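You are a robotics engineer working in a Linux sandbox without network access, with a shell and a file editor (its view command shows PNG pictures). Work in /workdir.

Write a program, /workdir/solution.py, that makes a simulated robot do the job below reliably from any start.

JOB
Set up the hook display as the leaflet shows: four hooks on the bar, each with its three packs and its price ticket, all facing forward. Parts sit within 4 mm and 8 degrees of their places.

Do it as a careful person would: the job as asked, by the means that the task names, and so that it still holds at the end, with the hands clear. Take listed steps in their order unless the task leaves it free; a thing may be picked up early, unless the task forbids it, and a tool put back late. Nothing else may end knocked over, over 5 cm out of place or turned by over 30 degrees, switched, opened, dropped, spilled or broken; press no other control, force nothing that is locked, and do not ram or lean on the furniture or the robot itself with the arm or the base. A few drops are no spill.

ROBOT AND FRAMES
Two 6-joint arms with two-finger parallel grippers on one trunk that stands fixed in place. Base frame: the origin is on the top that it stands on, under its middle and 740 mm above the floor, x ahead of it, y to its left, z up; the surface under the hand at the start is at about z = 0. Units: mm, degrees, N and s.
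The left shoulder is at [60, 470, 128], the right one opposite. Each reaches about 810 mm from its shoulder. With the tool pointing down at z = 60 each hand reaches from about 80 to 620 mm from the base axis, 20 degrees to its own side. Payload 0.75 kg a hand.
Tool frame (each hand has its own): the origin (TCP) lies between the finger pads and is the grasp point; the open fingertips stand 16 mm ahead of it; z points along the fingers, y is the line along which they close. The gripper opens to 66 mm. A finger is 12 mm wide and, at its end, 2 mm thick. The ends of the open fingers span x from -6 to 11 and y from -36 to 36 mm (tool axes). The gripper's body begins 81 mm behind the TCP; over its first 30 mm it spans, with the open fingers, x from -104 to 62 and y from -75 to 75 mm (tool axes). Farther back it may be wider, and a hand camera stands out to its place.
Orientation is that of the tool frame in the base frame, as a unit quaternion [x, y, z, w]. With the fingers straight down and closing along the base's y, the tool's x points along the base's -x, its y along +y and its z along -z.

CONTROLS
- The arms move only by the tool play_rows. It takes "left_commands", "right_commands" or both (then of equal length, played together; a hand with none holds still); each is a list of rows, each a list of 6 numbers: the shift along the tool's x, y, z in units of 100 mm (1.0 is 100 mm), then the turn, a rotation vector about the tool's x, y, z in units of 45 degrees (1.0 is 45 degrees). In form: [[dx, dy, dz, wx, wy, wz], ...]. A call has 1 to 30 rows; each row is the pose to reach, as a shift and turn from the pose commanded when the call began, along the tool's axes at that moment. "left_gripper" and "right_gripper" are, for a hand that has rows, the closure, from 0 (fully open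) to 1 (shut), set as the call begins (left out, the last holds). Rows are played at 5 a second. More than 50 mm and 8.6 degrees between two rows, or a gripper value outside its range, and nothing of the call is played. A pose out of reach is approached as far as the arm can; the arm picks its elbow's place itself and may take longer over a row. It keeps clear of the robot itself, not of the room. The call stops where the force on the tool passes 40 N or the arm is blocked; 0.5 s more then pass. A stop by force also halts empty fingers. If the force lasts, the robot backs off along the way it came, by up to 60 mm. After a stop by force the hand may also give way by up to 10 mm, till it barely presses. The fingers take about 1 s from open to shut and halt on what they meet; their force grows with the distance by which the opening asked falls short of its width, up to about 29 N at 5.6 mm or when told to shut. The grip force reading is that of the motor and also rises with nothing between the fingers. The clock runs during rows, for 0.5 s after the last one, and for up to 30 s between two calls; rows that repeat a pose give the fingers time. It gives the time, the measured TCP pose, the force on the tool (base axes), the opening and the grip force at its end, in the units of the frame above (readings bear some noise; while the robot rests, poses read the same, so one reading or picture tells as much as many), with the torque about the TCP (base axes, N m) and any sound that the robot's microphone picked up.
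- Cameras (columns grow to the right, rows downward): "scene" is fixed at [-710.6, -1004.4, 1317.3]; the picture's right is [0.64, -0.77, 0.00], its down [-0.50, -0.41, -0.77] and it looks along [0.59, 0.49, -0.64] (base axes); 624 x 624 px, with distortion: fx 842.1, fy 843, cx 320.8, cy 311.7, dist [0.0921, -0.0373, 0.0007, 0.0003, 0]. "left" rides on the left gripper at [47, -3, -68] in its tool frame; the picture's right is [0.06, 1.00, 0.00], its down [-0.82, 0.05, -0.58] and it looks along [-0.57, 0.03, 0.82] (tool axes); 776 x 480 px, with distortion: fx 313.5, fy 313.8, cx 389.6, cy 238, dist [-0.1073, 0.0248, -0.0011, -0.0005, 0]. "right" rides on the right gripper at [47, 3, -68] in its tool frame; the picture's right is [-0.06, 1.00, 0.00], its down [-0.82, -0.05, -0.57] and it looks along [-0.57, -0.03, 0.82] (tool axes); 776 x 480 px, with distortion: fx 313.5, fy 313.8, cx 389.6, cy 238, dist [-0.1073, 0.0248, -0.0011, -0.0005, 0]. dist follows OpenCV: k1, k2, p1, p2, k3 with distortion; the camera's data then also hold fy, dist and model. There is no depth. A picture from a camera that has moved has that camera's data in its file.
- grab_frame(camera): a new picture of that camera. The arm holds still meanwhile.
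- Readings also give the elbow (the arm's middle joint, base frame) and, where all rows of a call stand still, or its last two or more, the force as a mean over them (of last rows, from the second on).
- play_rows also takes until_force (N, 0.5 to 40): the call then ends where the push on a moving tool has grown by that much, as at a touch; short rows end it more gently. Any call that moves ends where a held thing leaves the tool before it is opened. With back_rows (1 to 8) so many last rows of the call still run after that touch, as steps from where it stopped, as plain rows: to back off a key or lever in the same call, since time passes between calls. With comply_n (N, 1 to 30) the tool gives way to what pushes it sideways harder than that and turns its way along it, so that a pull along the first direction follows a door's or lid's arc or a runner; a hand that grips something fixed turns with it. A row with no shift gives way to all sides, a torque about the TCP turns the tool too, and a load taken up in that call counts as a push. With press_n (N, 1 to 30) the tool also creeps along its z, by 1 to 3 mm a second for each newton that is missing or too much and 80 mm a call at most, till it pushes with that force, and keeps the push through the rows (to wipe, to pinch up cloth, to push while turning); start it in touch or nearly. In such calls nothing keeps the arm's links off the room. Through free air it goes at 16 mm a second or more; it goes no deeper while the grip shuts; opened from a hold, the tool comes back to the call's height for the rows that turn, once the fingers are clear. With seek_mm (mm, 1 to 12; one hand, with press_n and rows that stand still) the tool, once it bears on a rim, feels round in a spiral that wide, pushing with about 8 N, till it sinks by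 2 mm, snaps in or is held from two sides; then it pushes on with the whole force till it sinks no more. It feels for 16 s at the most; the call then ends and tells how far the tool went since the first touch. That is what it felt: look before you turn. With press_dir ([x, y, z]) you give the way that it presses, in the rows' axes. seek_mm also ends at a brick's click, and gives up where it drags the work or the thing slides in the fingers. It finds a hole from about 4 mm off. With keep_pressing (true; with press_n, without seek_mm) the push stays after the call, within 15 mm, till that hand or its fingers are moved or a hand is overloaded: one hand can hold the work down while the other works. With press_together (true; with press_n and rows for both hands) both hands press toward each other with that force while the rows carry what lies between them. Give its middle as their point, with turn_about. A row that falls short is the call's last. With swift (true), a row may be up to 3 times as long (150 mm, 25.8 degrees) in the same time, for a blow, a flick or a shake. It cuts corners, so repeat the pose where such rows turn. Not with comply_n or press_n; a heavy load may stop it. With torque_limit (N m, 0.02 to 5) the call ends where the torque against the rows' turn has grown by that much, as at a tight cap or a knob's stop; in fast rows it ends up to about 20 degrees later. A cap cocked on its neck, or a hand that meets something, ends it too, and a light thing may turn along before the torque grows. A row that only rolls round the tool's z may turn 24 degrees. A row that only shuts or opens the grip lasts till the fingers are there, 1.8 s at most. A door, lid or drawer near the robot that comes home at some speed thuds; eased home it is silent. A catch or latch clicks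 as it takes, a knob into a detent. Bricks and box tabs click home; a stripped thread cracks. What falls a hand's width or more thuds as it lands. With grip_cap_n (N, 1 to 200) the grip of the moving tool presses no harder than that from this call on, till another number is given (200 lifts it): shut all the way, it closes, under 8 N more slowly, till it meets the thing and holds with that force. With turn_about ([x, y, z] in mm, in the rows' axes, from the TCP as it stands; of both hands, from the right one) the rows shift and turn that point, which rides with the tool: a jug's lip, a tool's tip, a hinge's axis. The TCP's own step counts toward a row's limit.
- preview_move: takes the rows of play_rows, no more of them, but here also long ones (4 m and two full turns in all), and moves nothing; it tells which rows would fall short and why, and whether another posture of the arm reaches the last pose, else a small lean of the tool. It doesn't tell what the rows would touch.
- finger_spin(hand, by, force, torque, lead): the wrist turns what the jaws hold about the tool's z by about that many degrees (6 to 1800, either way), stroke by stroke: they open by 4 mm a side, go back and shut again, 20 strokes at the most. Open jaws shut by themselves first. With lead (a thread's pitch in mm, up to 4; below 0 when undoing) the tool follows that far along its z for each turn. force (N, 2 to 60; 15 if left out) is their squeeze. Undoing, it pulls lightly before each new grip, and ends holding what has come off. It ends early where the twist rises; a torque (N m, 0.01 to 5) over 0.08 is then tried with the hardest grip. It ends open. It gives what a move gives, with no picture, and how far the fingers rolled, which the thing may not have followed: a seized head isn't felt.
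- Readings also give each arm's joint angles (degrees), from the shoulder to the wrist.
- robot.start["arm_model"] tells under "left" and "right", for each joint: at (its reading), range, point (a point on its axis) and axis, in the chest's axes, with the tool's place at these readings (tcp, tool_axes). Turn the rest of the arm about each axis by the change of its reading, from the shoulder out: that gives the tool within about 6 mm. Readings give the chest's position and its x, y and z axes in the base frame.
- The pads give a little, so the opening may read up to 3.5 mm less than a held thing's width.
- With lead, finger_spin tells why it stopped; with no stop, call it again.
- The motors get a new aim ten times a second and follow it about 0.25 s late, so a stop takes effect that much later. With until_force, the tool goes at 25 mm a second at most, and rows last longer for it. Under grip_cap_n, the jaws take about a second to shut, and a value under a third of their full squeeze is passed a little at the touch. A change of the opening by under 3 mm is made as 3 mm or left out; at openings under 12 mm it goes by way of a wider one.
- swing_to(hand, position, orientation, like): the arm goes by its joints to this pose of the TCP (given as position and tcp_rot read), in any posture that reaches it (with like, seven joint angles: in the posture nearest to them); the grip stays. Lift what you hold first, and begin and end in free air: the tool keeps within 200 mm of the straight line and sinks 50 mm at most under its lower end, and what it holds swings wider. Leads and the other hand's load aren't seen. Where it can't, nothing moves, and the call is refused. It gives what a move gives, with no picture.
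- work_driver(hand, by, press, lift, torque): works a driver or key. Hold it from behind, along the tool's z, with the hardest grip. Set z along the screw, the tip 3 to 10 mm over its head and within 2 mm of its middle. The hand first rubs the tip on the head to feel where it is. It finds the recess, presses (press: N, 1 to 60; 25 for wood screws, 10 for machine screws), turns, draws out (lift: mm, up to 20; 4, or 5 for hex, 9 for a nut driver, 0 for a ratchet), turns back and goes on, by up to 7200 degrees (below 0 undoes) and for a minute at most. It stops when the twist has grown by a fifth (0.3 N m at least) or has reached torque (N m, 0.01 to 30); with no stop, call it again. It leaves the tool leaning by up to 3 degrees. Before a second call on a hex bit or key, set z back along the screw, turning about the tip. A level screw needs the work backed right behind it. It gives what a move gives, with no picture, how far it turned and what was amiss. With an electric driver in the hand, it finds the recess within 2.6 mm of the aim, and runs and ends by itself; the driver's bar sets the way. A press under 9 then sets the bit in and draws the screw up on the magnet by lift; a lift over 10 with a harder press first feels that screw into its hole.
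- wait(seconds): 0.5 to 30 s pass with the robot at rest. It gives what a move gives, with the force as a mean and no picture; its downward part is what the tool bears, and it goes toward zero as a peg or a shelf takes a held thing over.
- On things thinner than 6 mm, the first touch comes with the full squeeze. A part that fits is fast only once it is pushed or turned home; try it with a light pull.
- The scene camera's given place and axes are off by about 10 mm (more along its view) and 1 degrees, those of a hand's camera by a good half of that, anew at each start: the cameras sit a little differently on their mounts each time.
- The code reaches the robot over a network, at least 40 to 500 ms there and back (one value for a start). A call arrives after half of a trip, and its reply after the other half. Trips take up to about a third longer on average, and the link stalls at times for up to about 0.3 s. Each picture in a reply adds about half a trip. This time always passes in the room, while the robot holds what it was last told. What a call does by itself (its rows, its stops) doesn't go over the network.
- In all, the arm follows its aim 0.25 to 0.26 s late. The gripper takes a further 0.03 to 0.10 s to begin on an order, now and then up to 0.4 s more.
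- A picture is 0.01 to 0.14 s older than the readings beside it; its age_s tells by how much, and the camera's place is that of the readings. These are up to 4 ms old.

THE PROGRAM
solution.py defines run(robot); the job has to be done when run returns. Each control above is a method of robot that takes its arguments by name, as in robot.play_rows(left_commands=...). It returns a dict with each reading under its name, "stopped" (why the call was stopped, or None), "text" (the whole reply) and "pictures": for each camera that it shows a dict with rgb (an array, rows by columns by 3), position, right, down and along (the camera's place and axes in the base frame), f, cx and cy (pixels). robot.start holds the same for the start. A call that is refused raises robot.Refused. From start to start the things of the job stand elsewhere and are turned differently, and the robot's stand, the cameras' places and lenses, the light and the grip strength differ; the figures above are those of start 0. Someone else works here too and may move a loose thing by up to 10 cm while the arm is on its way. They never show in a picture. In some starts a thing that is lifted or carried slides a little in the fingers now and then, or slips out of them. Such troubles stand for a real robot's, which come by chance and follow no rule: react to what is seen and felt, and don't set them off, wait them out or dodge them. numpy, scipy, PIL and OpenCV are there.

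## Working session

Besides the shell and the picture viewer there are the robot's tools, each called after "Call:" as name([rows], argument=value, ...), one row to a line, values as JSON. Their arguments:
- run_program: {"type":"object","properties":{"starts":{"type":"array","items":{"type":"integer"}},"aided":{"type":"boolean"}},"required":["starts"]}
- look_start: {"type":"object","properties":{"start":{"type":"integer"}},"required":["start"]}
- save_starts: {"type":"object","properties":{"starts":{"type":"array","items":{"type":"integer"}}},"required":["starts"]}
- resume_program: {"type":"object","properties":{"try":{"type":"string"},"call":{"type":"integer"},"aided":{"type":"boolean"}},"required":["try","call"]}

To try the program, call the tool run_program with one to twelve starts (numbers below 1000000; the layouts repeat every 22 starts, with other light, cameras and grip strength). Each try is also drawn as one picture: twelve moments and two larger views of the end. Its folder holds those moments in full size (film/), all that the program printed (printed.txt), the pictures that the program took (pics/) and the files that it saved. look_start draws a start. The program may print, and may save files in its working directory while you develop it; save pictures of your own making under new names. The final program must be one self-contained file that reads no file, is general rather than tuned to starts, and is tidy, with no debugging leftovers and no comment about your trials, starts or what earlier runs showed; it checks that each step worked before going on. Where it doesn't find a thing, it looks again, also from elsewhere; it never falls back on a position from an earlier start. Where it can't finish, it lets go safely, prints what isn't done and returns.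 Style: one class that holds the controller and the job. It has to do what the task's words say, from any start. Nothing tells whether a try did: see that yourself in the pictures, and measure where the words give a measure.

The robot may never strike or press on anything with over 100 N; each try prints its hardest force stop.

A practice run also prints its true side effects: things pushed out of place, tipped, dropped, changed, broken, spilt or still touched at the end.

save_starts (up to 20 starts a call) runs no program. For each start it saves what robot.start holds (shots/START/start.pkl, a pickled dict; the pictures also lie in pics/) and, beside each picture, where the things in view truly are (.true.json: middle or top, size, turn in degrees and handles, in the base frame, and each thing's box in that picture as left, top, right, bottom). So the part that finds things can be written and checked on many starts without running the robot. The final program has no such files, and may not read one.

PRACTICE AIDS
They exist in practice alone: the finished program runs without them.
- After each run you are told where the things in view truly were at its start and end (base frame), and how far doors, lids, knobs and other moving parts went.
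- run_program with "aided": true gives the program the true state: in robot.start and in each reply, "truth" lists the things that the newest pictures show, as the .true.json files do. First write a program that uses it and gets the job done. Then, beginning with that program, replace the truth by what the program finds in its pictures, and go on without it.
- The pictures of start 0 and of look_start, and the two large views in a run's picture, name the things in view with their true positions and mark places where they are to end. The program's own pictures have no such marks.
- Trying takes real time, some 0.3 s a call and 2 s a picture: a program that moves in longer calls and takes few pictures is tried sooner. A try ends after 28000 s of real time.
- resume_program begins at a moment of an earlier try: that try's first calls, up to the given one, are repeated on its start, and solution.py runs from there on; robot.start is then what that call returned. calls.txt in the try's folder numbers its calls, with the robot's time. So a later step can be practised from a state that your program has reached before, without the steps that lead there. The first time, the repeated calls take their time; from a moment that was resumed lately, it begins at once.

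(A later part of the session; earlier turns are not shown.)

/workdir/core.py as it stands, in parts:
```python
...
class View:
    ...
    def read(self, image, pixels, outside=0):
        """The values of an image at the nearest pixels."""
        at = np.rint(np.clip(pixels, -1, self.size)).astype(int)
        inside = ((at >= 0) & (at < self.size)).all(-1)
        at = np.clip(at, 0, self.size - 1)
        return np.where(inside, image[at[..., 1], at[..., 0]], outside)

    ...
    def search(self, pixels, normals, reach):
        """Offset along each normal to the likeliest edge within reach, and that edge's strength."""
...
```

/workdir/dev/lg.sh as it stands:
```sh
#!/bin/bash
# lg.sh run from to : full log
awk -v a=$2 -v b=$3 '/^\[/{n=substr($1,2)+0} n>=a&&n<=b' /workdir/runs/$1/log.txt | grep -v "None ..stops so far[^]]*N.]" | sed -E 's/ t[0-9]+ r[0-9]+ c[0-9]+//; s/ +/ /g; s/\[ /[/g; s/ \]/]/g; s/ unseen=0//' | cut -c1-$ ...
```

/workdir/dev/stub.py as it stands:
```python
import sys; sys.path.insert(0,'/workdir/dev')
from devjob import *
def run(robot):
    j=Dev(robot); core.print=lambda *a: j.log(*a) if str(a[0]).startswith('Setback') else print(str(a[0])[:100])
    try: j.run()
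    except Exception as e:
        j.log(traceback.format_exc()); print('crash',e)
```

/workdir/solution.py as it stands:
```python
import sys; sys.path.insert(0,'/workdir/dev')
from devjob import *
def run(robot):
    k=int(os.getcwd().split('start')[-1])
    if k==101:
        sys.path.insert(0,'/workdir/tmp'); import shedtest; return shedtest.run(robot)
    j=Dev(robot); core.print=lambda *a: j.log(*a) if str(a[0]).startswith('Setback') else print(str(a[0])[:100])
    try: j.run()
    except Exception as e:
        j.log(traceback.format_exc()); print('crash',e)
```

View /workdir/tmp/m.jpg

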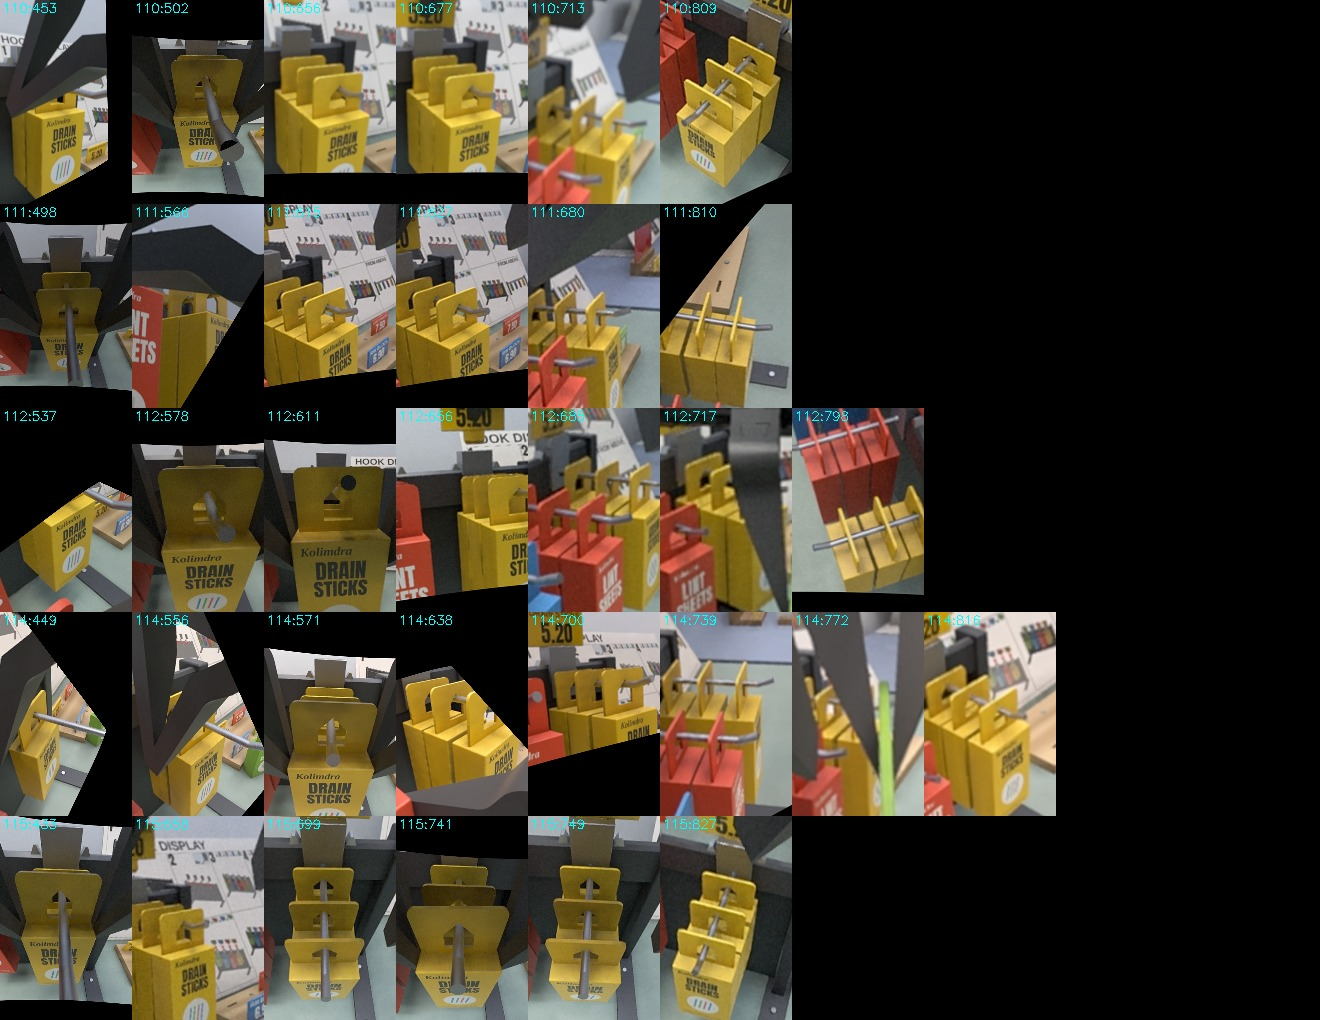

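```bash
cd /workdir; python - <<'E'
import glob,re,numpy as np,collections
D=collections.defaultdict(list)
for f in glob.glob('runs/03[48]*/log.txt')+glob.glob('runs/040*/log.txt'):
    for l in open(f):
        m=re.search(r'FINAL (.*?) \[(.*)\] True',l)
        if m:
            k=re.sub(r'^(green|blue|red|yellow) ','',m[1]); k='hook' if k.startswith('hook') else k
            D[k].append(np.array(m[2].split(),float))
np.set_printoptions(precision=2,suppress=True,linewidth=200)
for k,v in D.items():
    v=np.array(v); n=np.linalg.norm(v[:,:3],axis=1); print(k,len(v),v.mean(0),v.std(0),np.sort(n)[-4:],np.sort(np.linalg.norm(v[:,3:],axis=1))[-4:])
E
```

```text
hook 123 [-0.26  0.23 -1.72  0.   -1.93  0.08] [0.13 0.73 0.16 0.02 0.35 0.19] [2.71 2.93 3.04 3.54] [2.32 2.55 2.7  4.61]
pack 1 123 [ 0.36  0.11 -1.17  0.01 -0.09 -0.06] [0.64 0.73 0.26 0.26 0.2  0.19] [2.28 2.29 2.45 2.56] [0.88 0.99 1.04 1.25]
pack 2 123 [-0.01 -0.01 -1.97 -0.02 -0.02  0.02] [0.62 0.71 0.15 0.27 0.19 0.19] [2.66 2.69 2.74 2.75] [0.82 0.85 0.88 1.06]
pack 3 122 [ 0.16  0.03 -2.67 -0.02 -0.18  0.01] [0.76 0.78 0.24 0.39 0.13 0.28] [3.53 3.53 3.73 3.82] [1.15 1.21 1.32 1.55]
ticket 122 [-1.26  0.32 -0.13  0.   -2.29 -0.24] [0.45 0.86 0.43 0.11 0.89 0.52] [2.94 3.02 3.04 3.33] [5.22 5.4  5.44 6.11]
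```

```bash
cd /workdir; W=190 dev/lg.sh 040_start123 255 290; echo; W=190 dev/lg.sh 040_start122 150 172; echo;  W=190 dev/lg.sh 040_start115 160 172; echo; W=190 dev/lg.sh 040_start121 55 68; grep -h "REPLY" runs/040*/log.txt | cut -c1-120; grep -c BEARINGS runs/040*/log.txt | tr '\n' ' '
```

```text
[255] settle((3, 0.5, 3)) [-0.3 -0.5 -0.6 -0.3 -0. -0.1] -> [-0.2 0.2 -0.7 -0.2 -0. 0.] in 1 F=[0.1 0.8 -0.4]
[255] carry to [438.3 -53. 208.] miss [-0.2 0.2 -0.7] F=[0.1 0.8 -0.4]
[256] lower to [438.3 -53. 205.] +-1.5 miss [-0.1 -0.4 -4.5] F=[1.4 3.5 7.3]
[257] look right 0.4s loc=1 [0.2 0.4 -0. 0. 0. 0.] unseen=28 inhand=[2.4 -0.1 2.7 0.3 -1.2 0.2] w=29.4
[260] look right 0.3s loc=1 [-0.5 -0. 0.2 -0.1 -0.1 -0.] unseen=28
[260] PUT hook [387.5 -52.1 196.2] err [-0.3 1. -1.8 -0.1 -2. -1.] seen True | true display hook [384.0, -60.0, 196.0] yaw -90.0 tilt 2
[260] CORRECT hook 4 [1. -1.3 -1.4 -0.1 -0.9 0.4]
[263] look right 0.4s loc=1 [0.3 -0.1 -0.2 0. 0. -0.1] unseen=28
[266] settle(1.6) [1.3 -0.2 -1. -0.1 0.1 -0.2] -> [0.5 0.2 0.9 -0. 0.3 0.1] in 2 F=[-0.7 -1.2 -2.6]
[270] look right 0.4s loc=1 [-0.2 -0.2 -0. 0. 0. -0.] unseen=28
[270] SETBACK the fingers missed a hook
[270] Setback: the fingers missed a hook.
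[270] CORRECT hook 4 [0.9 -1.2 -1.4 -0.1 -0.7 0.]
[273] look right 0.3s loc=1 [-0. 0.1 -0. -0. -0. 0.] unseen=28
[273] CORRECTED hook 4 [0.9 0.1 -1.5 -0. -0.4 -0.1] | true display hook [385.0, -150.0, 198.0] yaw -90.0 tilt 0
[273] MOVE right red pack [221.7 -327. 67.6] -> red pack 1 cost 0.3 approach [0.3 0. -1.] closing [-0. -1. -0.] plan 0.8s
[276] look right 0.4s loc=1 [0.7 0.7 -0.1 -0.1 0.1 0.] unseen=28
[278] look right 0.3s loc=1 [1.4 0.7 -0.6 -0. 0.1 -0.] unseen=28
[279] settle(1.6) [-0.1 -0.5 -0.4 -0. 0.1 -0.] -> [-0.1 -0.5 -0.4 -0. 0.1 -0.] in 0 F=[-0.6 0.4 1.]
[282] look right 0.4s loc=1 [-0.3 -0.1 0.4 -0.1 0.1 -0.] unseen=28 inhand=[-0.2 0.2 -0.4 -0.4 -0.1 -0.] w=42.9
[282] took red pack w 42.9
[285] look right 0.4s loc=1 [-0. 1.4 -0.2 -0.2 -0. 0.] unseen=28 inhand=[-0. -0.1 -0. 0.1 -0.1 0.1] w=42.9
[286] settle((4, 1.5, 1.5)) [-0.7 -1.8 1.3 -0.1 0.3 -0.3] -> [-0.2 0. 0.7 0.6 -0.2 0.2] in 1 F=[-1.3 -2.4 -1.9]
[287] carry to [341.6 -52.4 173.3] miss [-0.2 -0.6 1.2] F=[-2.4 -4.2 -2.]
[288] carry to [413.1 -53. 172.2] miss [-0.3 -0.5 -0.1] F=[-4.8 -5.1 -2.4]
[289] look right 0.5s loc=1 [0.5 0.1 0.4 -0. 0. -0.] unseen=28 inhand=[0.9 0.5 -1.1 0.5 -0.5 0.5] w=42.9

[150] lower to [120.6 45.2 70.2] +0 miss [0.3 0.3 -1.3] F=[-1. 1.2 5.3]
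[153] look left 0.3s loc=1 [-0.3 0.7 -1. 0.3 -0.1 -0.1] unseen=28
[153] PUT green pack [120. 45.5 51.] err [-0.5 0.3 -1. 0.3 -0.4 -0.4] seen True | true scourer pack [130.0, 54.0, 52.0] yaw -95.0 tilt 0
[153] MOVE left hook [564.1 74.5 15.9] -> [108.9 250.4 31.2] cost 6.2 approach [0. -0.5 -0.9] closing [1. 0. 0.] plan 2.2s
[156] look left 0.2s loc=1 [-0.8 -0.1 0.6 0.2 0.2 0.5] unseen=28
[159] look left 0.3s loc=0 unseen=28
[159] SETBACK the hand no longer fits at a hook
[159] Setback: the hand no longer fits at a hook.
[159] MOVE left hook [559.9 76.6 21.5] -> [370.9 187. 31.2] cost 8.0 approach [0. -0.9 -0.5] closing [1. 0. 0.] plan 22.5s
[162] look left 0.3s loc=1 [-1.5 -2.4 0.7 0. -0.1 0.1] unseen=28
[165] look left 0.5s loc=1 [1.4 -0.2 -2.1 -0.5 -0.2 -0.] unseen=28

[162] look left 0.3s loc=1 [0.3 0.3 0.6 0.2 0.1 -0.1] unseen=28
[165] look left 0.4s loc=1 [-0.1 1. 0.4 0. -0.1 -0.1] unseen=28
[167] look left 2.8s loc=1 [0.5 -0. -0.6 -0. 0. 0.] unseen=85
 + hook [374.5 417.2 16.] rest=3 yaw=98
 - hook [396.1 359.5 14.9]
[167] SETBACK a hook is not where it was
[167] Setback: a hook is not where it was.
[169] look left 0.5s loc=1 [-0.5 -0.4 0.4 0.1 0. 0.1] unseen=28
[169] MOVE left hook [635.4 452.2 23.3] -> [201.3 84.6 31.2] cost 3.1 approach [0.1 0. -1.] closing [0. 1. 0.] plan 0.7s
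[172] look left 0.4s loc=1 [-0.5 0.2 -0.7 -0.1 -0. -0.1] unseen=28

[58] look left 0.2s loc=0 unseen=28
[61] look left 3.3s loc=0 unseen=87
 - hook [579.9 139.5 22.5]
[61] SETBACK a hook is not where it was
[61] Setback: a hook is not where it was.
[63] look left 3.0s loc=1 [-0.7 0.2 0.5 0.1 -0.2 -0.] unseen=52
[65] look left 4.1s loc=1 [-0.2 0.7 0.6 -0.1 -0.1 -0.] unseen=34
[67] look left 5.1s loc=1 [-0.3 1.2 0.3 -0.1 -0. 0.1] unseen=25
 + hook [607.7 95.6 14.2] rest=4 yaw=159
[86 t280] REPLY stopped in row 15 (left hand): the held thing left the tool; the commanded pose is now the measured one 
[137 t404] REPLY stopped in row 20 (left hand): the held thing left the tool; the commanded pose is now the measured one
runs/040_start101/log.txt:1 runs/040_start110/log.txt:1 runs/040_start111/log.txt:1 runs/040_start112/log.txt:1 runs/040_start114/log.txt:1 runs/040_start115/log.txt:1 runs/040_start117/log.txt:1 runs/040_start121/log.txt:1 runs/040_start122/log.txt:1 runs/040_start123/log.txt:1 runs/040_start124/log.txt:1 runs/040_start126/log.txt:1 
```

```bash
cd /workdir; sed -n 1,60p src/a_geometry.py; python -m pyflakes core.py 2>&1 | head; awk 'length>125 {n++} END {print n" long lines"}' core.py; awk 'length>120' core.py | wc -l; grep -n -i -E "print\(|start [0-9]|trial|debug|todo|layout|open\(" core.py | cut -c1-170; python - <<'E'
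import ast,re
src=open('/workdir/core.py').read(); t=ast.parse(src)
names=[n.name for n in ast.walk(t) if isinstance(n,(ast.FunctionDef,ast.ClassDef))]+[x.id for n in t.body if isinstance(n,ast.Assign) for tg in n.targets for x in ast.walk(tg) if isinstance(x,ast.Name)]
print('unused:',[n for n in set(names) if len(re.findall(r'\b'+n+r'\b',src))<2])
attrs={n.attr for n in ast.walk(t) if isinstance(n,ast.Attribute) and isinstance(n.ctx,ast.Store)}-{n.attr for n in ast.walk(t) if isinstance(n,ast.Attribute) and isinstance(n.ctx,ast.Load)}
print('write-only:',attrs)
E
```

```text
"""Sets up the hook display: four hooks on the bar, three packs on each, and the price tickets.

Units are mm, degrees and N. A pose is a 4 x 4 matrix. The frame of every part is the one it has
on the finished display: x away from the robot, y to the left, z up.
"""
import collections
import copy
import functools
import itertools
import math

import cv2
import numpy as np
from scipy.sparse.csgraph import dijkstra
from scipy.spatial.transform import Rotation

X, Y, Z = np.eye(3)
JOINT_AXES = np.array([Z, Y, Y, Z, Y, Z])


# ---------------------------------------------------------------------------------------- poses

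def unit(v):
    return v / (np.linalg.norm(v, axis=-1, keepdims=True) + 1e-12)


def turn(vector):
    """Rotation matrix of a rotation vector in degrees."""
    return cv2.Rodrigues(np.radians(np.asarray(vector, float)))[0]


def turn_of(matrix):
    """Rotation vector of a rotation matrix, in degrees."""
    return Rotation.from_matrix(matrix[:3, :3]).as_rotvec(degrees=True)


def pose(place=(0, 0, 0), rotation=None):
    out = np.eye(4)
    out[:3, 3] = place
    if rotation is not None:
        out[:3, :3] = rotation
    return out


def inverse(p):
    return pose(-p[:3, :3].T @ p[:3, 3], p[:3, :3].T)


def apply(p, points):
    return np.asarray(points, float) @ p[:3, :3].T + p[:3, 3]


def shifted(p, by):
    return pose(p[:3, 3] + by, p[:3, :3])


def nudged(p, step, pivot):
    """The pose shifted by step[:3] and turned by step[3:] about a pivot, all in outer axes."""
    rotation = turn(step[3:])
    return pose(rotation @ (p[:3, 3] - pivot) + pivot + step[:3], rotation @ p[:3, :3])
python3.13: No module named pyflakes
4 long lines
17
1299:    def is_open(self, slot):
1399:            self.read_print(own, part, bodies)
1411:            trial = copy.copy(part)
1412:            trial.pose = nudged(before, np.r_[0, 0, 0, arm.tool[:3, 1] * swing], apply(arm.tool, FINGERTIP))
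1413:            hunt(view, trial.loosen(spread), [trial], bodies)
1414:            share, match = self.judge(view, trial, bodies)
1416:                best, part.pose, part.seen = match, trial.pose, view.number
1521:                self.read_print(view, part, bodies)
1564:    def read_print(view, part, bodies):
1614:        self.read_print(view, part, bodies)
2408:            slots = [slot for slot in step if slot.failures < 6 and self.bench.is_open(slot)]
2571:        free = self.bench.is_open(slot) if slot else station.rooms[0].clear([(part.shape, station.way[0])], 10)
2771:                print(f'Setback: {setback}.')
2782:                print(f'Setback: {setback}.')
2784:        print('Not done: ' + ', '.join(undone) + '.' if undone else 'The display is set up.')
2788:            print('Not done: the stand is nowhere to be seen.')
unused: ['__str__']
write-only: set()
```

```bash
cd /workdir; cp dev/stub.py solution.py
```

```text
(no output)
```

Call:
run_program(starts=[201,204,206,207,208,213,215,216,217,218,219,235], aided=true)

```text
start 201: the program ran to its end; ended at 1384 s after 640 calls; force stops 0; side effects: none; picture: runs/041_start201/film.png
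truly, at the start (base frame, mm): display hook middle [379.0, 354.0, 23.0], turned -91.0 degrees; green price ticket middle [412.0, -428.0, 27.0], turned -90.0 degrees; scourer pack middle [306.0, -495.0, 52.0], turned 29.0 degrees; scourer pack middle [190.0, 389.0, 52.0], turned -71.0 degrees; scourer pack middle [253.0, -213.0, 52.0], turned -99.0 degrees; display hook middle [627.0, 407.0, 23.0], turned 156.0 degrees; blue price ticket middle [412.0, -332.0, 27.0], turned -90.0 degrees; rim block pack middle [639.0, 96.0, 62.0], turned -24.0 degrees; rim block pack middle [298.0, -110.0, 62.0], turned 27.0 degrees; rim block pack middle [574.0, 294.0, 62.0], turned -131.0 degrees; display hook middle [423.0, 166.0, 23.0], turned -116.0 degrees; red price ticket middle [468.0, -428.0, 27.0], turned -90.0 degrees; lint sheet pack middle [357.0, -91.0, 67.0], turned -80.0 degrees; lint sheet pack middle [196.0, 528.0, 67.0], turned -141.0 degrees; lint sheet pack middle [254.0, 453.0, 67.0], turned -10.0 degrees; display hook middle [291.0, 68.0, 23.0], turned 176.0 degrees
truly, at the end (base frame, mm): display hook middle [384.0, 31.0, 196.0], turned -90.0 degrees; green price ticket middle [434.0, 121.0, 232.0], turned -90.0 degrees; scourer pack middle [383.0, 121.0, 147.0], turned -90.0 degrees; scourer pack middle [355.0, 121.0, 147.0], turned -90.0 degrees; scourer pack middle [410.0, 121.0, 147.0], turned -90.0 degrees; display hook middle [384.0, -150.0, 196.0], turned -90.0 degrees; blue price ticket middle [433.0, 32.0, 232.0], turned -91.0 degrees; rim block pack middle [411.0, 31.0, 137.0], turned -90.0 degrees; rim block pack middle [354.0, 31.0, 137.0], turned -90.0 degrees; rim block pack middle [381.0, 31.0, 137.0], turned -90.0 degrees; display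 hook middle [423.0, 166.0, 23.0], turned -116.0 degrees; red price ticket middle [468.0, -428.0, 27.0], turned -90.0 degrees; lint sheet pack middle [207.0, -47.0, 67.0], turned 153.0 degrees; lint sheet pack middle [196.0, 528.0, 67.0], turned -141.0 degrees; lint sheet pack middle [254.0, 453.0, 67.0], turned -10.0 degrees; display hook middle [384.0, 121.0, 196.0], turned -90.0 degrees
Not done: hook 3, red pack 1, red pack 2, red pack 3, red ticket.

start 204: the program ran to its end; ended at 1302 s after 716 calls; force stops 0; side effects: none; picture: runs/041_start204/film.png
truly, at the start (base frame, mm): display hook middle [516.0, 462.0, 23.0], turned 149.0 degrees; green price ticket middle [362.0, -478.0, 27.0], turned -90.0 degrees; scourer pack middle [279.0, -442.0, 52.0], turned 153.0 degrees; scourer pack middle [305.0, 64.0, 52.0], turned 78.0 degrees; scourer pack middle [339.0, -35.0, 52.0], turned 60.0 degrees; display hook middle [166.0, 69.0, 23.0], turned -35.0 degrees; blue price ticket middle [362.0, -382.0, 27.0], turned -90.0 degrees; rim block pack middle [190.0, -50.0, 62.0], turned -87.0 degrees; rim block pack middle [486.0, -130.0, 62.0], turned -76.0 degrees; rim block pack middle [246.0, 249.0, 62.0], turned 44.0 degrees; display hook middle [542.0, 14.0, 23.0], turned 100.0 degrees; red price ticket middle [418.0, -478.0, 27.0], turned -90.0 degrees; lint sheet pack middle [374.0, -306.0, 67.0], turned 149.0 degrees; lint sheet pack middle [107.0, 271.0, 67.0], turned -72.0 degrees; lint sheet pack middle [358.0, 381.0, 67.0], turned -83.0 degrees; display hook middle [582.0, 157.0, 23.0], turned 177.0 degrees
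truly, at the end (base frame, mm): display hook middle [334.0, -20.0, 196.0], turned -90.0 degrees; green price ticket middle [383.0, 70.0, 232.0], turned -90.0 degrees; scourer pack middle [304.0, 70.0, 147.0], turned -90.0 degrees; scourer pack middle [333.0, 70.0, 147.0], turned -90.0 degrees; scourer pack middle [361.0, 70.0, 147.0], turned -90.0 degrees; display hook middle [334.0, -200.0, 196.0], turned -90.0 degrees; blue price ticket middle [383.0, -20.0, 232.0], turned -91.0 degrees; rim block pack middle [359.0, -20.0, 137.0], turned -90.0 degrees; rim block pack middle [303.0, -20.0, 137.0], turned -90.0 degrees; rim block pack middle [332.0, -20.0, 137.0], turned -90.0 degrees; display hook middle [334.0, -109.0, 196.0], turned -90.0 degrees; red price ticket middle [383.0, -109.0, 232.0], turned -91.0 degrees; lint sheet pack middle [333.0, -109.0, 132.0], turned -90.0 degrees; lint sheet pack middle [304.0, -109.0, 132.0], turned -90.0 degrees; lint sheet pack middle [361.0, -109.0, 132.0], turned -90.0 degrees; display hook middle [334.0, 70.0, 196.0], turned -90.0 degrees
The display is set up.

start 206: the program ran to its end; ended at 1788 s after 965 calls; force stops 0; side effects: none; picture: runs/041_start206/film.png
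truly, at the start (base frame, mm): display hook middle [594.0, 228.0, 23.0], turned 1.0 degrees; green price ticket middle [412.0, -328.0, 27.0], turned -90.0 degrees; scourer pack middle [106.0, -343.0, 52.0], turned 173.0 degrees; scourer pack middle [142.0, 97.0, 52.0], turned 139.0 degrees; scourer pack middle [207.0, -175.0, 52.0], turned -2.0 degrees; display hook middle [651.0, 487.0, 23.0], turned 152.0 degrees; blue price ticket middle [412.0, -232.0, 27.0], turned -90.0 degrees; rim block pack middle [139.0, 302.0, 62.0], turned -90.0 degrees; rim block pack middle [322.0, -48.0, 62.0], turned 138.0 degrees; rim block pack middle [289.0, 135.0, 62.0], turned -76.0 degrees; display hook middle [347.0, 415.0, 23.0], turned 172.0 degrees; red price ticket middle [468.0, -328.0, 27.0], turned -90.0 degrees; lint sheet pack middle [150.0, -75.0, 67.0], turned 13.0 degrees; lint sheet pack middle [358.0, 117.0, 67.0], turned -166.0 degrees; lint sheet pack middle [495.0, 292.0, 67.0], turned 164.0 degrees; display hook middle [316.0, 586.0, 23.0], turned -65.0 degrees
truly, at the end (base frame, mm): display hook middle [384.0, 40.0, 196.0], turned -90.0 degrees; green price ticket middle [434.0, 221.0, 232.0], turned -89.0 degrees; scourer pack middle [381.0, 220.0, 147.0], turned -90.0 degrees; scourer pack middle [410.0, 221.0, 147.0], turned -90.0 degrees; scourer pack middle [355.0, 221.0, 147.0], turned -90.0 degrees; display hook middle [384.0, -51.0, 196.0], turned -90.0 degrees; blue price ticket middle [433.0, 130.0, 232.0], turned -89.0 degrees; rim block pack middle [410.0, 130.0, 137.0], turned -90.0 degrees; rim block pack middle [354.0, 130.0, 137.0], turned -90.0 degrees; rim block pack middle [382.0, 130.0, 137.0], turned -90.0 degrees; display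 hook middle [384.0, 221.0, 196.0], turned -90.0 degrees; red price ticket middle [433.0, 39.0, 232.0], turned -90.0 degrees; lint sheet pack middle [355.0, 39.0, 132.0], turned -90.0 degrees; lint sheet pack middle [382.0, 39.0, 132.0], turned -90.0 degrees; lint sheet pack middle [410.0, 39.0, 132.0], turned -90.0 degrees; display hook middle [384.0, 130.0, 196.0], turned -90.0 degrees
The display is set up.

start 207: the program ran to its end; ended at 2251 s after 963 calls; force stops 0; side effects: none; picture: runs/041_start207/film.png
truly, at the start (base frame, mm): display hook middle [608.0, 502.0, 23.0], turned 105.0 degrees; green price ticket middle [412.0, -428.0, 27.0], turned -90.0 degrees; scourer pack middle [363.0, -513.0, 52.0], turned -156.0 degrees; scourer pack middle [221.0, 221.0, 52.0], turned -54.0 degrees; scourer pack middle [224.0, -376.0, 52.0], turned 79.0 degrees; display hook middle [426.0, 516.0, 23.0], turned 113.0 degrees; blue price ticket middle [412.0, -332.0, 27.0], turned -90.0 degrees; rim block pack middle [577.0, 404.0, 62.0], turned 7.0 degrees; rim block pack middle [392.0, -88.0, 62.0], turned 140.0 degrees; rim block pack middle [285.0, 296.0, 62.0], turned -27.0 degrees; display hook middle [668.0, 208.0, 23.0], turned 33.0 degrees; red price ticket middle [468.0, -428.0, 27.0], turned -90.0 degrees; lint sheet pack middle [245.0, -536.0, 67.0], turned 167.0 degrees; lint sheet pack middle [62.0, 278.0, 67.0], turned 23.0 degrees; lint sheet pack middle [302.0, 105.0, 67.0], turned -81.0 degrees; yellow price ticket middle [468.0, -332.0, 27.0], turned -90.0 degrees
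truly, at the end (base frame, mm): display hook middle [384.0, -150.0, 196.0], turned -90.0 degrees; green price ticket middle [433.0, 120.0, 232.0], turned -88.0 degrees; scourer pack middle [384.0, 120.0, 147.0], turned -90.0 degrees; scourer pack middle [412.0, 120.0, 147.0], turned -90.0 degrees; scourer pack middle [355.0, 120.0, 147.0], turned -90.0 degrees; display hook middle [384.0, 120.0, 196.0], turned -90.0 degrees; blue price ticket middle [433.0, 29.0, 232.0], turned -89.0 degrees; rim block pack middle [382.0, 30.0, 137.0], turned -90.0 degrees; rim block pack middle [410.0, 30.0, 137.0], turned -90.0 degrees; rim block pack middle [355.0, 30.0, 137.0], turned -90.0 degrees; display hook middle [384.0, 30.0, 196.0], turned -90.0 degrees; red price ticket middle [433.0, -60.0, 232.0], turned -91.0 degrees; lint sheet pack middle [410.0, -60.0, 132.0], turned -90.0 degrees; lint sheet pack middle [354.0, -60.0, 132.0], turned -90.0 degrees; lint sheet pack middle [384.0, -60.0, 132.0], turned -90.0 degrees; display hook middle [384.0, -60.0, 196.0], turned -90.0 degrees
The display is set up.

start 208: the program ran to its end; ended at 1696 s after 832 calls; force stops 1, the hardest at 62 N; side effects: none; picture: runs/041_start208/film.png
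truly, at the start (base frame, mm): display hook middle [191.0, 504.0, 23.0], turned -144.0 degrees; green price ticket middle [412.0, -328.0, 27.0], turned -90.0 degrees; scourer pack middle [89.0, -218.0, 52.0], turned -26.0 degrees; scourer pack middle [374.0, 515.0, 52.0], turned 35.0 degrees; scourer pack middle [314.0, -39.0, 52.0], turned -16.0 degrees; display hook middle [516.0, 467.0, 23.0], turned -22.0 degrees; blue price ticket middle [412.0, -232.0, 27.0], turned -90.0 degrees; rim block pack middle [331.0, 417.0, 62.0], turned 172.0 degrees; rim block pack middle [389.0, 59.0, 62.0], turned -70.0 degrees; rim block pack middle [522.0, 663.0, 62.0], turned 149.0 degrees; display hook middle [345.0, 637.0, 23.0], turned -115.0 degrees; red price ticket middle [468.0, -328.0, 27.0], turned -90.0 degrees; lint sheet pack middle [149.0, 12.0, 67.0], turned 101.0 degrees; lint sheet pack middle [243.0, 132.0, 67.0], turned -160.0 degrees; lint sheet pack middle [551.0, 294.0, 67.0], turned 52.0 degrees; display hook middle [562.0, 182.0, 23.0], turned -49.0 degrees
truly, at the end (base frame, mm): display hook middle [384.0, 40.0, 196.0], turned -90.0 degrees; green price ticket middle [433.0, 220.0, 232.0], turned -90.0 degrees; scourer pack middle [354.0, 220.0, 147.0], turned -90.0 degrees; scourer pack middle [383.0, 220.0, 147.0], turned -90.0 degrees; scourer pack middle [411.0, 220.0, 147.0], turned -90.0 degrees; display hook middle [384.0, 130.0, 196.0], turned -90.0 degrees; blue price ticket middle [433.0, 130.0, 232.0], turned -89.0 degrees; rim block pack middle [410.0, 130.0, 137.0], turned -90.0 degrees; rim block pack middle [381.0, 130.0, 137.0], turned -90.0 degrees; rim block pack middle [354.0, 130.0, 137.0], turned -90.0 degrees; display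 hook middle [384.0, 220.0, 196.0], turned -90.0 degrees; red price ticket middle [434.0, 40.0, 232.0], turned -90.0 degrees; lint sheet pack middle [382.0, 40.0, 132.0], turned -90.0 degrees; lint sheet pack middle [411.0, 40.0, 132.0], turned -90.0 degrees; lint sheet pack middle [355.0, 40.0, 132.0], turned -90.0 degrees; display hook middle [384.0, -50.0, 196.0], turned -90.0 degrees
The display is set up.

start 213: the program ran to its end; ended at 1677 s after 799 calls; force stops 0; side effects: none; picture: runs/041_start213/film.png
truly, at the start (base frame, mm): green price ticket middle [412.0, -428.0, 27.0], turned -90.0 degrees; scourer pack middle [-32.0, -340.0, 52.0], turned 1.0 degrees; scourer pack middle [142.0, 70.0, 52.0], turned 99.0 degrees; scourer pack middle [375.0, -21.0, 52.0], turned -70.0 degrees; display hook middle [494.0, 321.0, 23.0], turned 76.0 degrees; blue price ticket middle [412.0, -332.0, 27.0], turned -90.0 degrees; rim block pack middle [386.0, 82.0, 62.0], turned 50.0 degrees; rim block pack middle [248.0, -36.0, 62.0], turned 172.0 degrees; rim block pack middle [340.0, 384.0, 62.0], turned -102.0 degrees; display hook middle [420.0, 501.0, 23.0], turned 156.0 degrees; red price ticket middle [468.0, -428.0, 27.0], turned -90.0 degrees; lint sheet pack middle [232.0, -274.0, 67.0], turned 172.0 degrees; lint sheet pack middle [522.0, 190.0, 67.0], turned -161.0 degrees; display hook middle [261.0, 61.0, 23.0], turned -1.0 degrees; yellow price ticket middle [468.0, -332.0, 27.0], turned -90.0 degrees; drain stick pack middle [300.0, 510.0, 57.0], turned 32.0 degrees
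truly, at the end (base frame, mm): display hook middle [384.0, 120.0, 196.0], turned -90.0 degrees; green price ticket middle [434.0, 120.0, 232.0], turned -90.0 degrees; scourer pack middle [355.0, 120.0, 147.0], turned -90.0 degrees; scourer pack middle [411.0, 120.0, 147.0], turned -90.0 degrees; scourer pack middle [382.0, 120.0, 147.0], turned -90.0 degrees; display hook middle [384.0, -59.0, 196.0], turned -90.0 degrees; blue price ticket middle [433.0, 30.0, 232.0], turned -89.0 degrees; rim block pack middle [410.0, 31.0, 137.0], turned -90.0 degrees; rim block pack middle [382.0, 31.0, 137.0], turned -90.0 degrees; rim block pack middle [354.0, 31.0, 137.0], turned -90.0 degrees; display hook middle [384.0, 31.0, 196.0], turned -90.0 degrees; red price ticket middle [433.0, -59.0, 232.0], turned -90.0 degrees; lint sheet pack middle [410.0, -59.0, 132.0], turned -90.0 degrees; lint sheet pack middle [354.0, -60.0, 132.0], turned -90.0 degrees; lint sheet pack middle [383.0, -59.0, 132.0], turned -90.0 degrees; display hook middle [384.0, -150.0, 196.0], turned -90.0 degrees
The display is set up.

start 215: the program ran to its end; ended at 1418 s after 751 calls; force stops 0; side effects: none; picture: runs/041_start215/film.png
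truly, at the start (base frame, mm): display hook middle [636.0, 322.0, 23.0], turned 180.0 degrees; green price ticket middle [412.0, -528.0, 27.0], turned -90.0 degrees; scourer pack middle [615.0, 88.0, 52.0], turned -43.0 degrees; scourer pack middle [331.0, -512.0, 52.0], turned -89.0 degrees; display hook middle [131.0, 290.0, 23.0], turned -50.0 degrees; blue price ticket middle [412.0, -432.0, 27.0], turned -90.0 degrees; rim block pack middle [454.0, 335.0, 62.0], turned 51.0 degrees; rim block pack middle [362.0, 7.0, 62.0], turned 100.0 degrees; rim block pack middle [358.0, 333.0, 62.0], turned -12.0 degrees; display hook middle [284.0, 404.0, 23.0], turned -89.0 degrees; red price ticket middle [468.0, -528.0, 27.0], turned -90.0 degrees; lint sheet pack middle [319.0, -173.0, 67.0], turned -116.0 degrees; lint sheet pack middle [294.0, -38.0, 67.0], turned -154.0 degrees; lint sheet pack middle [237.0, 297.0, 67.0], turned 61.0 degrees; display hook middle [544.0, 242.0, 23.0], turned 32.0 degrees; yellow price ticket middle [468.0, -432.0, 27.0], turned -90.0 degrees
truly, at the end (base frame, mm): display hook middle [384.0, -250.0, 196.0], turned -90.0 degrees; green price ticket middle [433.0, 18.0, 232.0], turned -90.0 degrees; scourer pack middle [411.0, 18.0, 147.0], turned -90.0 degrees; scourer pack middle [354.0, 18.0, 147.0], turned -90.0 degrees; scourer pack middle [382.0, 18.0, 147.0], turned -90.0 degrees; display hook middle [384.0, 18.0, 196.0], turned -90.0 degrees; blue price ticket middle [434.0, -70.0, 232.0], turned -90.0 degrees; rim block pack middle [354.0, -70.0, 137.0], turned -90.0 degrees; rim block pack middle [410.0, -70.0, 137.0], turned -90.0 degrees; rim block pack middle [381.0, -70.0, 137.0], turned -90.0 degrees; display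 hook middle [384.0, -160.0, 196.0], turned -90.0 degrees; red price ticket middle [433.0, -160.0, 232.0], turned -90.0 degrees; lint sheet pack middle [409.0, -160.0, 132.0], turned -90.0 degrees; lint sheet pack middle [380.0, -160.0, 132.0], turned -90.0 degrees; lint sheet pack middle [353.0, -160.0, 132.0], turned -90.0 degrees; display hook middle [384.0, -70.0, 196.0], turned -90.0 degrees
The display is set up.

start 216: the program ran to its end; ended at 2139 s after 1086 calls; force stops 0; side effects: none; picture: runs/041_start216/film.png
truly, at the start (base frame, mm): display hook middle [415.0, 420.0, 23.0], turned 162.0 degrees; green price ticket middle [412.0, -528.0, 27.0], turned -90.0 degrees; scourer pack middle [169.0, -63.0, 52.0], turned -26.0 degrees; scourer pack middle [343.0, -78.0, 52.0], turned -177.0 degrees; scourer pack middle [89.0, -199.0, 52.0], turned 38.0 degrees; display hook middle [259.0, 433.0, 23.0], turned -134.0 degrees; blue price ticket middle [412.0, -432.0, 27.0], turned -90.0 degrees; rim block pack middle [515.0, -96.0, 62.0], turned 104.0 degrees; rim block pack middle [340.0, -171.0, 62.0], turned -70.0 degrees; rim block pack middle [266.0, 237.0, 62.0], turned 58.0 degrees; display hook middle [292.0, -58.0, 13.0], turned 159.0 degrees; red price ticket middle [468.0, -528.0, 27.0], turned -90.0 degrees; lint sheet pack middle [321.0, -518.0, 67.0], turned -14.0 degrees; lint sheet pack middle [164.0, 217.0, 67.0], turned -137.0 degrees; display hook middle [618.0, -84.0, 23.0], turned 22.0 degrees; yellow price ticket middle [468.0, -432.0, 27.0], turned -90.0 degrees
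truly, at the end (base frame, mm): display hook middle [384.0, 19.0, 196.0], turned -90.0 degrees; green price ticket middle [404.0, 29.0, 197.0], turned 83.0 degrees; scourer pack middle [382.0, 19.0, 147.0], turned -90.0 degrees; scourer pack middle [353.0, 19.0, 147.0], turned -90.0 degrees; scourer pack middle [410.0, 17.0, 147.0], turned -90.0 degrees; display hook middle [384.0, -249.0, 196.0], turned -90.0 degrees; blue price ticket middle [433.0, -69.0, 232.0], turned -90.0 degrees; rim block pack middle [382.0, -69.0, 137.0], turned -90.0 degrees; rim block pack middle [410.0, -69.0, 137.0], turned -90.0 degrees; rim block pack middle [354.0, -69.0, 137.0], turned -90.0 degrees; display hook middle [384.0, -69.0, 196.0], turned -90.0 degrees; red price ticket middle [434.0, -160.0, 232.0], turned -91.0 degrees; lint sheet pack middle [410.0, -160.0, 132.0], turned -90.0 degrees; lint sheet pack middle [355.0, -160.0, 132.0], turned -90.0 degrees; lint sheet pack middle [382.0, -160.0, 132.0], turned -90.0 degrees; display hook middle [384.0, -160.0, 196.0], turned -90.0 degrees
Not done: green ticket.

start 217: the program ran to its end; ended at 2309 s after 921 calls; force stops 1, the hardest at 43 N; side effects: none; picture: runs/041_start217/film.png
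truly, at the start (base frame, mm): display hook middle [453.0, 449.0, 23.0], turned 175.0 degrees; green price ticket middle [412.0, -378.0, 27.0], turned -90.0 degrees; scourer pack middle [293.0, -281.0, 52.0], turned 155.0 degrees; scourer pack middle [306.0, 169.0, 52.0], turned -47.0 degrees; scourer pack middle [273.0, 39.0, 52.0], turned 53.0 degrees; display hook middle [212.0, 452.0, 23.0], turned 167.0 degrees; blue price ticket middle [412.0, -282.0, 27.0], turned -90.0 degrees; rim block pack middle [646.0, 260.0, 62.0], turned 128.0 degrees; rim block pack middle [178.0, -192.0, 62.0], turned 111.0 degrees; rim block pack middle [411.0, 341.0, 62.0], turned 37.0 degrees; display hook middle [422.0, 221.0, 56.0], turned 79.0 degrees; red price ticket middle [468.0, -378.0, 27.0], turned -90.0 degrees; lint sheet pack middle [347.0, -17.0, 67.0], turned 180.0 degrees; lint sheet pack middle [236.0, 279.0, 67.0], turned -179.0 degrees; lint sheet pack middle [553.0, 446.0, 67.0], turned 168.0 degrees; display hook middle [340.0, 421.0, 23.0], turned -71.0 degrees
truly, at the end (base frame, mm): display hook middle [384.0, -10.0, 196.0], turned -90.0 degrees; green price ticket middle [433.0, 169.0, 232.0], turned -90.0 degrees; scourer pack middle [354.0, 170.0, 147.0], turned -90.0 degrees; scourer pack middle [410.0, 170.0, 147.0], turned -90.0 degrees; scourer pack middle [383.0, 170.0, 147.0], turned -90.0 degrees; display hook middle [384.0, 81.0, 196.0], turned -90.0 degrees; blue price ticket middle [434.0, 81.0, 232.0], turned -90.0 degrees; rim block pack middle [355.0, 81.0, 137.0], turned -90.0 degrees; rim block pack middle [381.0, 81.0, 137.0], turned -90.0 degrees; rim block pack middle [410.0, 81.0, 137.0], turned -90.0 degrees; display hook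 middle [422.0, 221.0, 56.0], turned 79.0 degrees; red price ticket middle [432.0, -10.0, 232.0], turned -90.0 degrees; lint sheet pack middle [353.0, -10.0, 132.0], turned -90.0 degrees; lint sheet pack middle [382.0, -10.0, 132.0], turned -90.0 degrees; lint sheet pack middle [410.0, -10.0, 132.0], turned -90.0 degrees; display hook middle [384.0, 170.0, 196.0], turned -90.0 degrees
Not done: hook 4, yellow pack 1, yellow pack 2, yellow pack 3, yellow ticket.

start 218: the program ran to its end; ended at 1544 s after 886 calls; force stops 0; side effects: none; picture: runs/041_start218/film.png
truly, at the start (base frame, mm): display hook middle [253.0, 240.0, 23.0], turned -40.0 degrees; green price ticket middle [412.0, -478.0, 27.0], turned -90.0 degrees; scourer pack middle [150.0, -218.0, 52.0], turned 96.0 degrees; scourer pack middle [57.0, 279.0, 52.0], turned -59.0 degrees; scourer pack middle [329.0, -394.0, 52.0], turned -69.0 degrees; display hook middle [235.0, 412.0, 23.0], turned -85.0 degrees; blue price ticket middle [412.0, -382.0, 27.0], turned -90.0 degrees; rim block pack middle [250.0, 14.0, 62.0], turned 176.0 degrees; rim block pack middle [264.0, -310.0, 62.0], turned 77.0 degrees; rim block pack middle [454.0, 400.0, 62.0], turned 175.0 degrees; display hook middle [413.0, 269.0, 23.0], turned 58.0 degrees; red price ticket middle [468.0, -478.0, 27.0], turned -90.0 degrees; lint sheet pack middle [379.0, -595.0, 67.0], turned 176.0 degrees; lint sheet pack middle [141.0, 79.0, 67.0], turned -130.0 degrees; lint sheet pack middle [573.0, 471.0, 67.0], turned 31.0 degrees; display hook middle [638.0, 227.0, 23.0], turned 89.0 degrees
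truly, at the end (base frame, mm): display hook middle [384.0, -110.0, 196.0], turned -90.0 degrees; green price ticket middle [433.0, 70.0, 232.0], turned -90.0 degrees; scourer pack middle [382.0, 71.0, 147.0], turned -90.0 degrees; scourer pack middle [410.0, 71.0, 147.0], turned -90.0 degrees; scourer pack middle [355.0, 71.0, 147.0], turned -90.0 degrees; display hook middle [384.0, 71.0, 196.0], turned -90.0 degrees; blue price ticket middle [432.0, -21.0, 232.0], turned -90.0 degrees; rim block pack middle [382.0, -21.0, 137.0], turned -90.0 degrees; rim block pack middle [409.0, -21.0, 137.0], turned -90.0 degrees; rim block pack middle [354.0, -21.0, 137.0], turned -90.0 degrees; display hook middle [384.0, -21.0, 196.0], turned -90.0 degrees; red price ticket middle [433.0, -110.0, 232.0], turned -91.0 degrees; lint sheet pack middle [409.0, -110.0, 132.0], turned -90.0 degrees; lint sheet pack middle [381.0, -110.0, 132.0], turned -90.0 degrees; lint sheet pack middle [354.0, -110.0, 132.0], turned -90.0 degrees; display hook middle [384.0, -199.0, 196.0], turned -90.0 degrees
The display is set up.

start 219: the program ran to its end; ended at 1511 s after 810 calls; force stops 0; side effects: none; picture: runs/041_start219/film.png
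truly, at the start (base frame, mm): display hook middle [320.0, 531.0, 23.0], turned 109.0 degrees; green price ticket middle [412.0, -328.0, 27.0], turned -90.0 degrees; scourer pack middle [188.0, -50.0, 52.0], turned 103.0 degrees; scourer pack middle [377.0, 78.0, 52.0], turned -172.0 degrees; scourer pack middle [240.0, -391.0, 52.0], turned -152.0 degrees; display hook middle [647.0, 513.0, 23.0], turned 24.0 degrees; blue price ticket middle [412.0, -232.0, 27.0], turned -90.0 degrees; rim block pack middle [207.0, 32.0, 62.0], turned 44.0 degrees; rim block pack middle [290.0, -197.0, 62.0], turned 157.0 degrees; rim block pack middle [442.0, 532.0, 62.0], turned 150.0 degrees; display hook middle [357.0, 410.0, 23.0], turned -71.0 degrees; red price ticket middle [468.0, -328.0, 27.0], turned -90.0 degrees; lint sheet pack middle [341.0, -291.0, 67.0], turned 27.0 degrees; lint sheet pack middle [570.0, 200.0, 67.0], turned 136.0 degrees; lint sheet pack middle [203.0, 122.0, 67.0], turned -56.0 degrees; display hook middle [317.0, 652.0, 23.0], turned 145.0 degrees
truly, at the end (base frame, mm): display hook middle [384.0, -50.0, 196.0], turned -90.0 degrees; green price ticket middle [434.0, 219.0, 232.0], turned -90.0 degrees; scourer pack middle [382.0, 220.0, 147.0], turned -90.0 degrees; scourer pack middle [410.0, 220.0, 147.0], turned -90.0 degrees; scourer pack middle [355.0, 220.0, 147.0], turned -90.0 degrees; display hook middle [384.0, 130.0, 196.0], turned -90.0 degrees; blue price ticket middle [433.0, 130.0, 232.0], turned -89.0 degrees; rim block pack middle [409.0, 130.0, 137.0], turned -90.0 degrees; rim block pack middle [355.0, 130.0, 137.0], turned -90.0 degrees; rim block pack middle [381.0, 130.0, 137.0], turned -90.0 degrees; display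 hook middle [384.0, 220.0, 196.0], turned -90.0 degrees; red price ticket middle [433.0, 40.0, 232.0], turned -91.0 degrees; lint sheet pack middle [381.0, 40.0, 132.0], turned -90.0 degrees; lint sheet pack middle [355.0, 40.0, 132.0], turned -90.0 degrees; lint sheet pack middle [410.0, 40.0, 132.0], turned -90.0 degrees; display hook middle [384.0, 40.0, 196.0], turned -90.0 degrees
The display is set up.

start 235: the program ran to its end; ended at 1741 s after 809 calls; force stops 0; side effects: none; picture: runs/041_start235/film.png
truly, at the start (base frame, mm): display hook middle [173.0, 375.0, 23.0], turned -83.0 degrees; green price ticket middle [412.0, -428.0, 27.0], turned -90.0 degrees; scourer pack middle [-32.0, -340.0, 52.0], turned 1.0 degrees; scourer pack middle [142.0, 70.0, 52.0], turned 99.0 degrees; scourer pack middle [375.0, -21.0, 52.0], turned -70.0 degrees; display hook middle [494.0, 321.0, 23.0], turned 76.0 degrees; blue price ticket middle [412.0, -332.0, 27.0], turned -90.0 degrees; rim block pack middle [386.0, 82.0, 62.0], turned 50.0 degrees; rim block pack middle [248.0, -36.0, 62.0], turned 172.0 degrees; rim block pack middle [340.0, 384.0, 62.0], turned -102.0 degrees; display hook middle [420.0, 501.0, 23.0], turned 156.0 degrees; red price ticket middle [468.0, -428.0, 27.0], turned -90.0 degrees; lint sheet pack middle [232.0, -274.0, 67.0], turned 172.0 degrees; lint sheet pack middle [79.0, 311.0, 67.0], turned 99.0 degrees; lint sheet pack middle [522.0, 190.0, 67.0], turned -161.0 degrees; display hook middle [261.0, 61.0, 23.0], turned -1.0 degrees
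truly, at the end (base frame, mm): display hook middle [384.0, 121.0, 196.0], turned -90.0 degrees; green price ticket middle [433.0, 121.0, 232.0], turned -89.0 degrees; scourer pack middle [354.0, 121.0, 147.0], turned -90.0 degrees; scourer pack middle [410.0, 121.0, 147.0], turned -90.0 degrees; scourer pack middle [382.0, 121.0, 147.0], turned -90.0 degrees; display hook middle [384.0, -59.0, 196.0], turned -90.0 degrees; blue price ticket middle [433.0, 29.0, 232.0], turned -89.0 degrees; rim block pack middle [410.0, 29.0, 137.0], turned -90.0 degrees; rim block pack middle [355.0, 29.0, 137.0], turned -90.0 degrees; rim block pack middle [381.0, 29.0, 137.0], turned -90.0 degrees; display hook middle [384.0, 29.0, 196.0], turned -90.0 degrees; red price ticket middle [433.0, -59.0, 232.0], turned -90.0 degrees; lint sheet pack middle [383.0, -59.0, 132.0], turned -90.0 degrees; lint sheet pack middle [355.0, -59.0, 132.0], turned -90.0 degrees; lint sheet pack middle [409.0, -59.0, 132.0], turned -90.0 degrees; display hook middle [384.0, -150.0, 196.0], turned -90.0 degrees
The display is set up.
```

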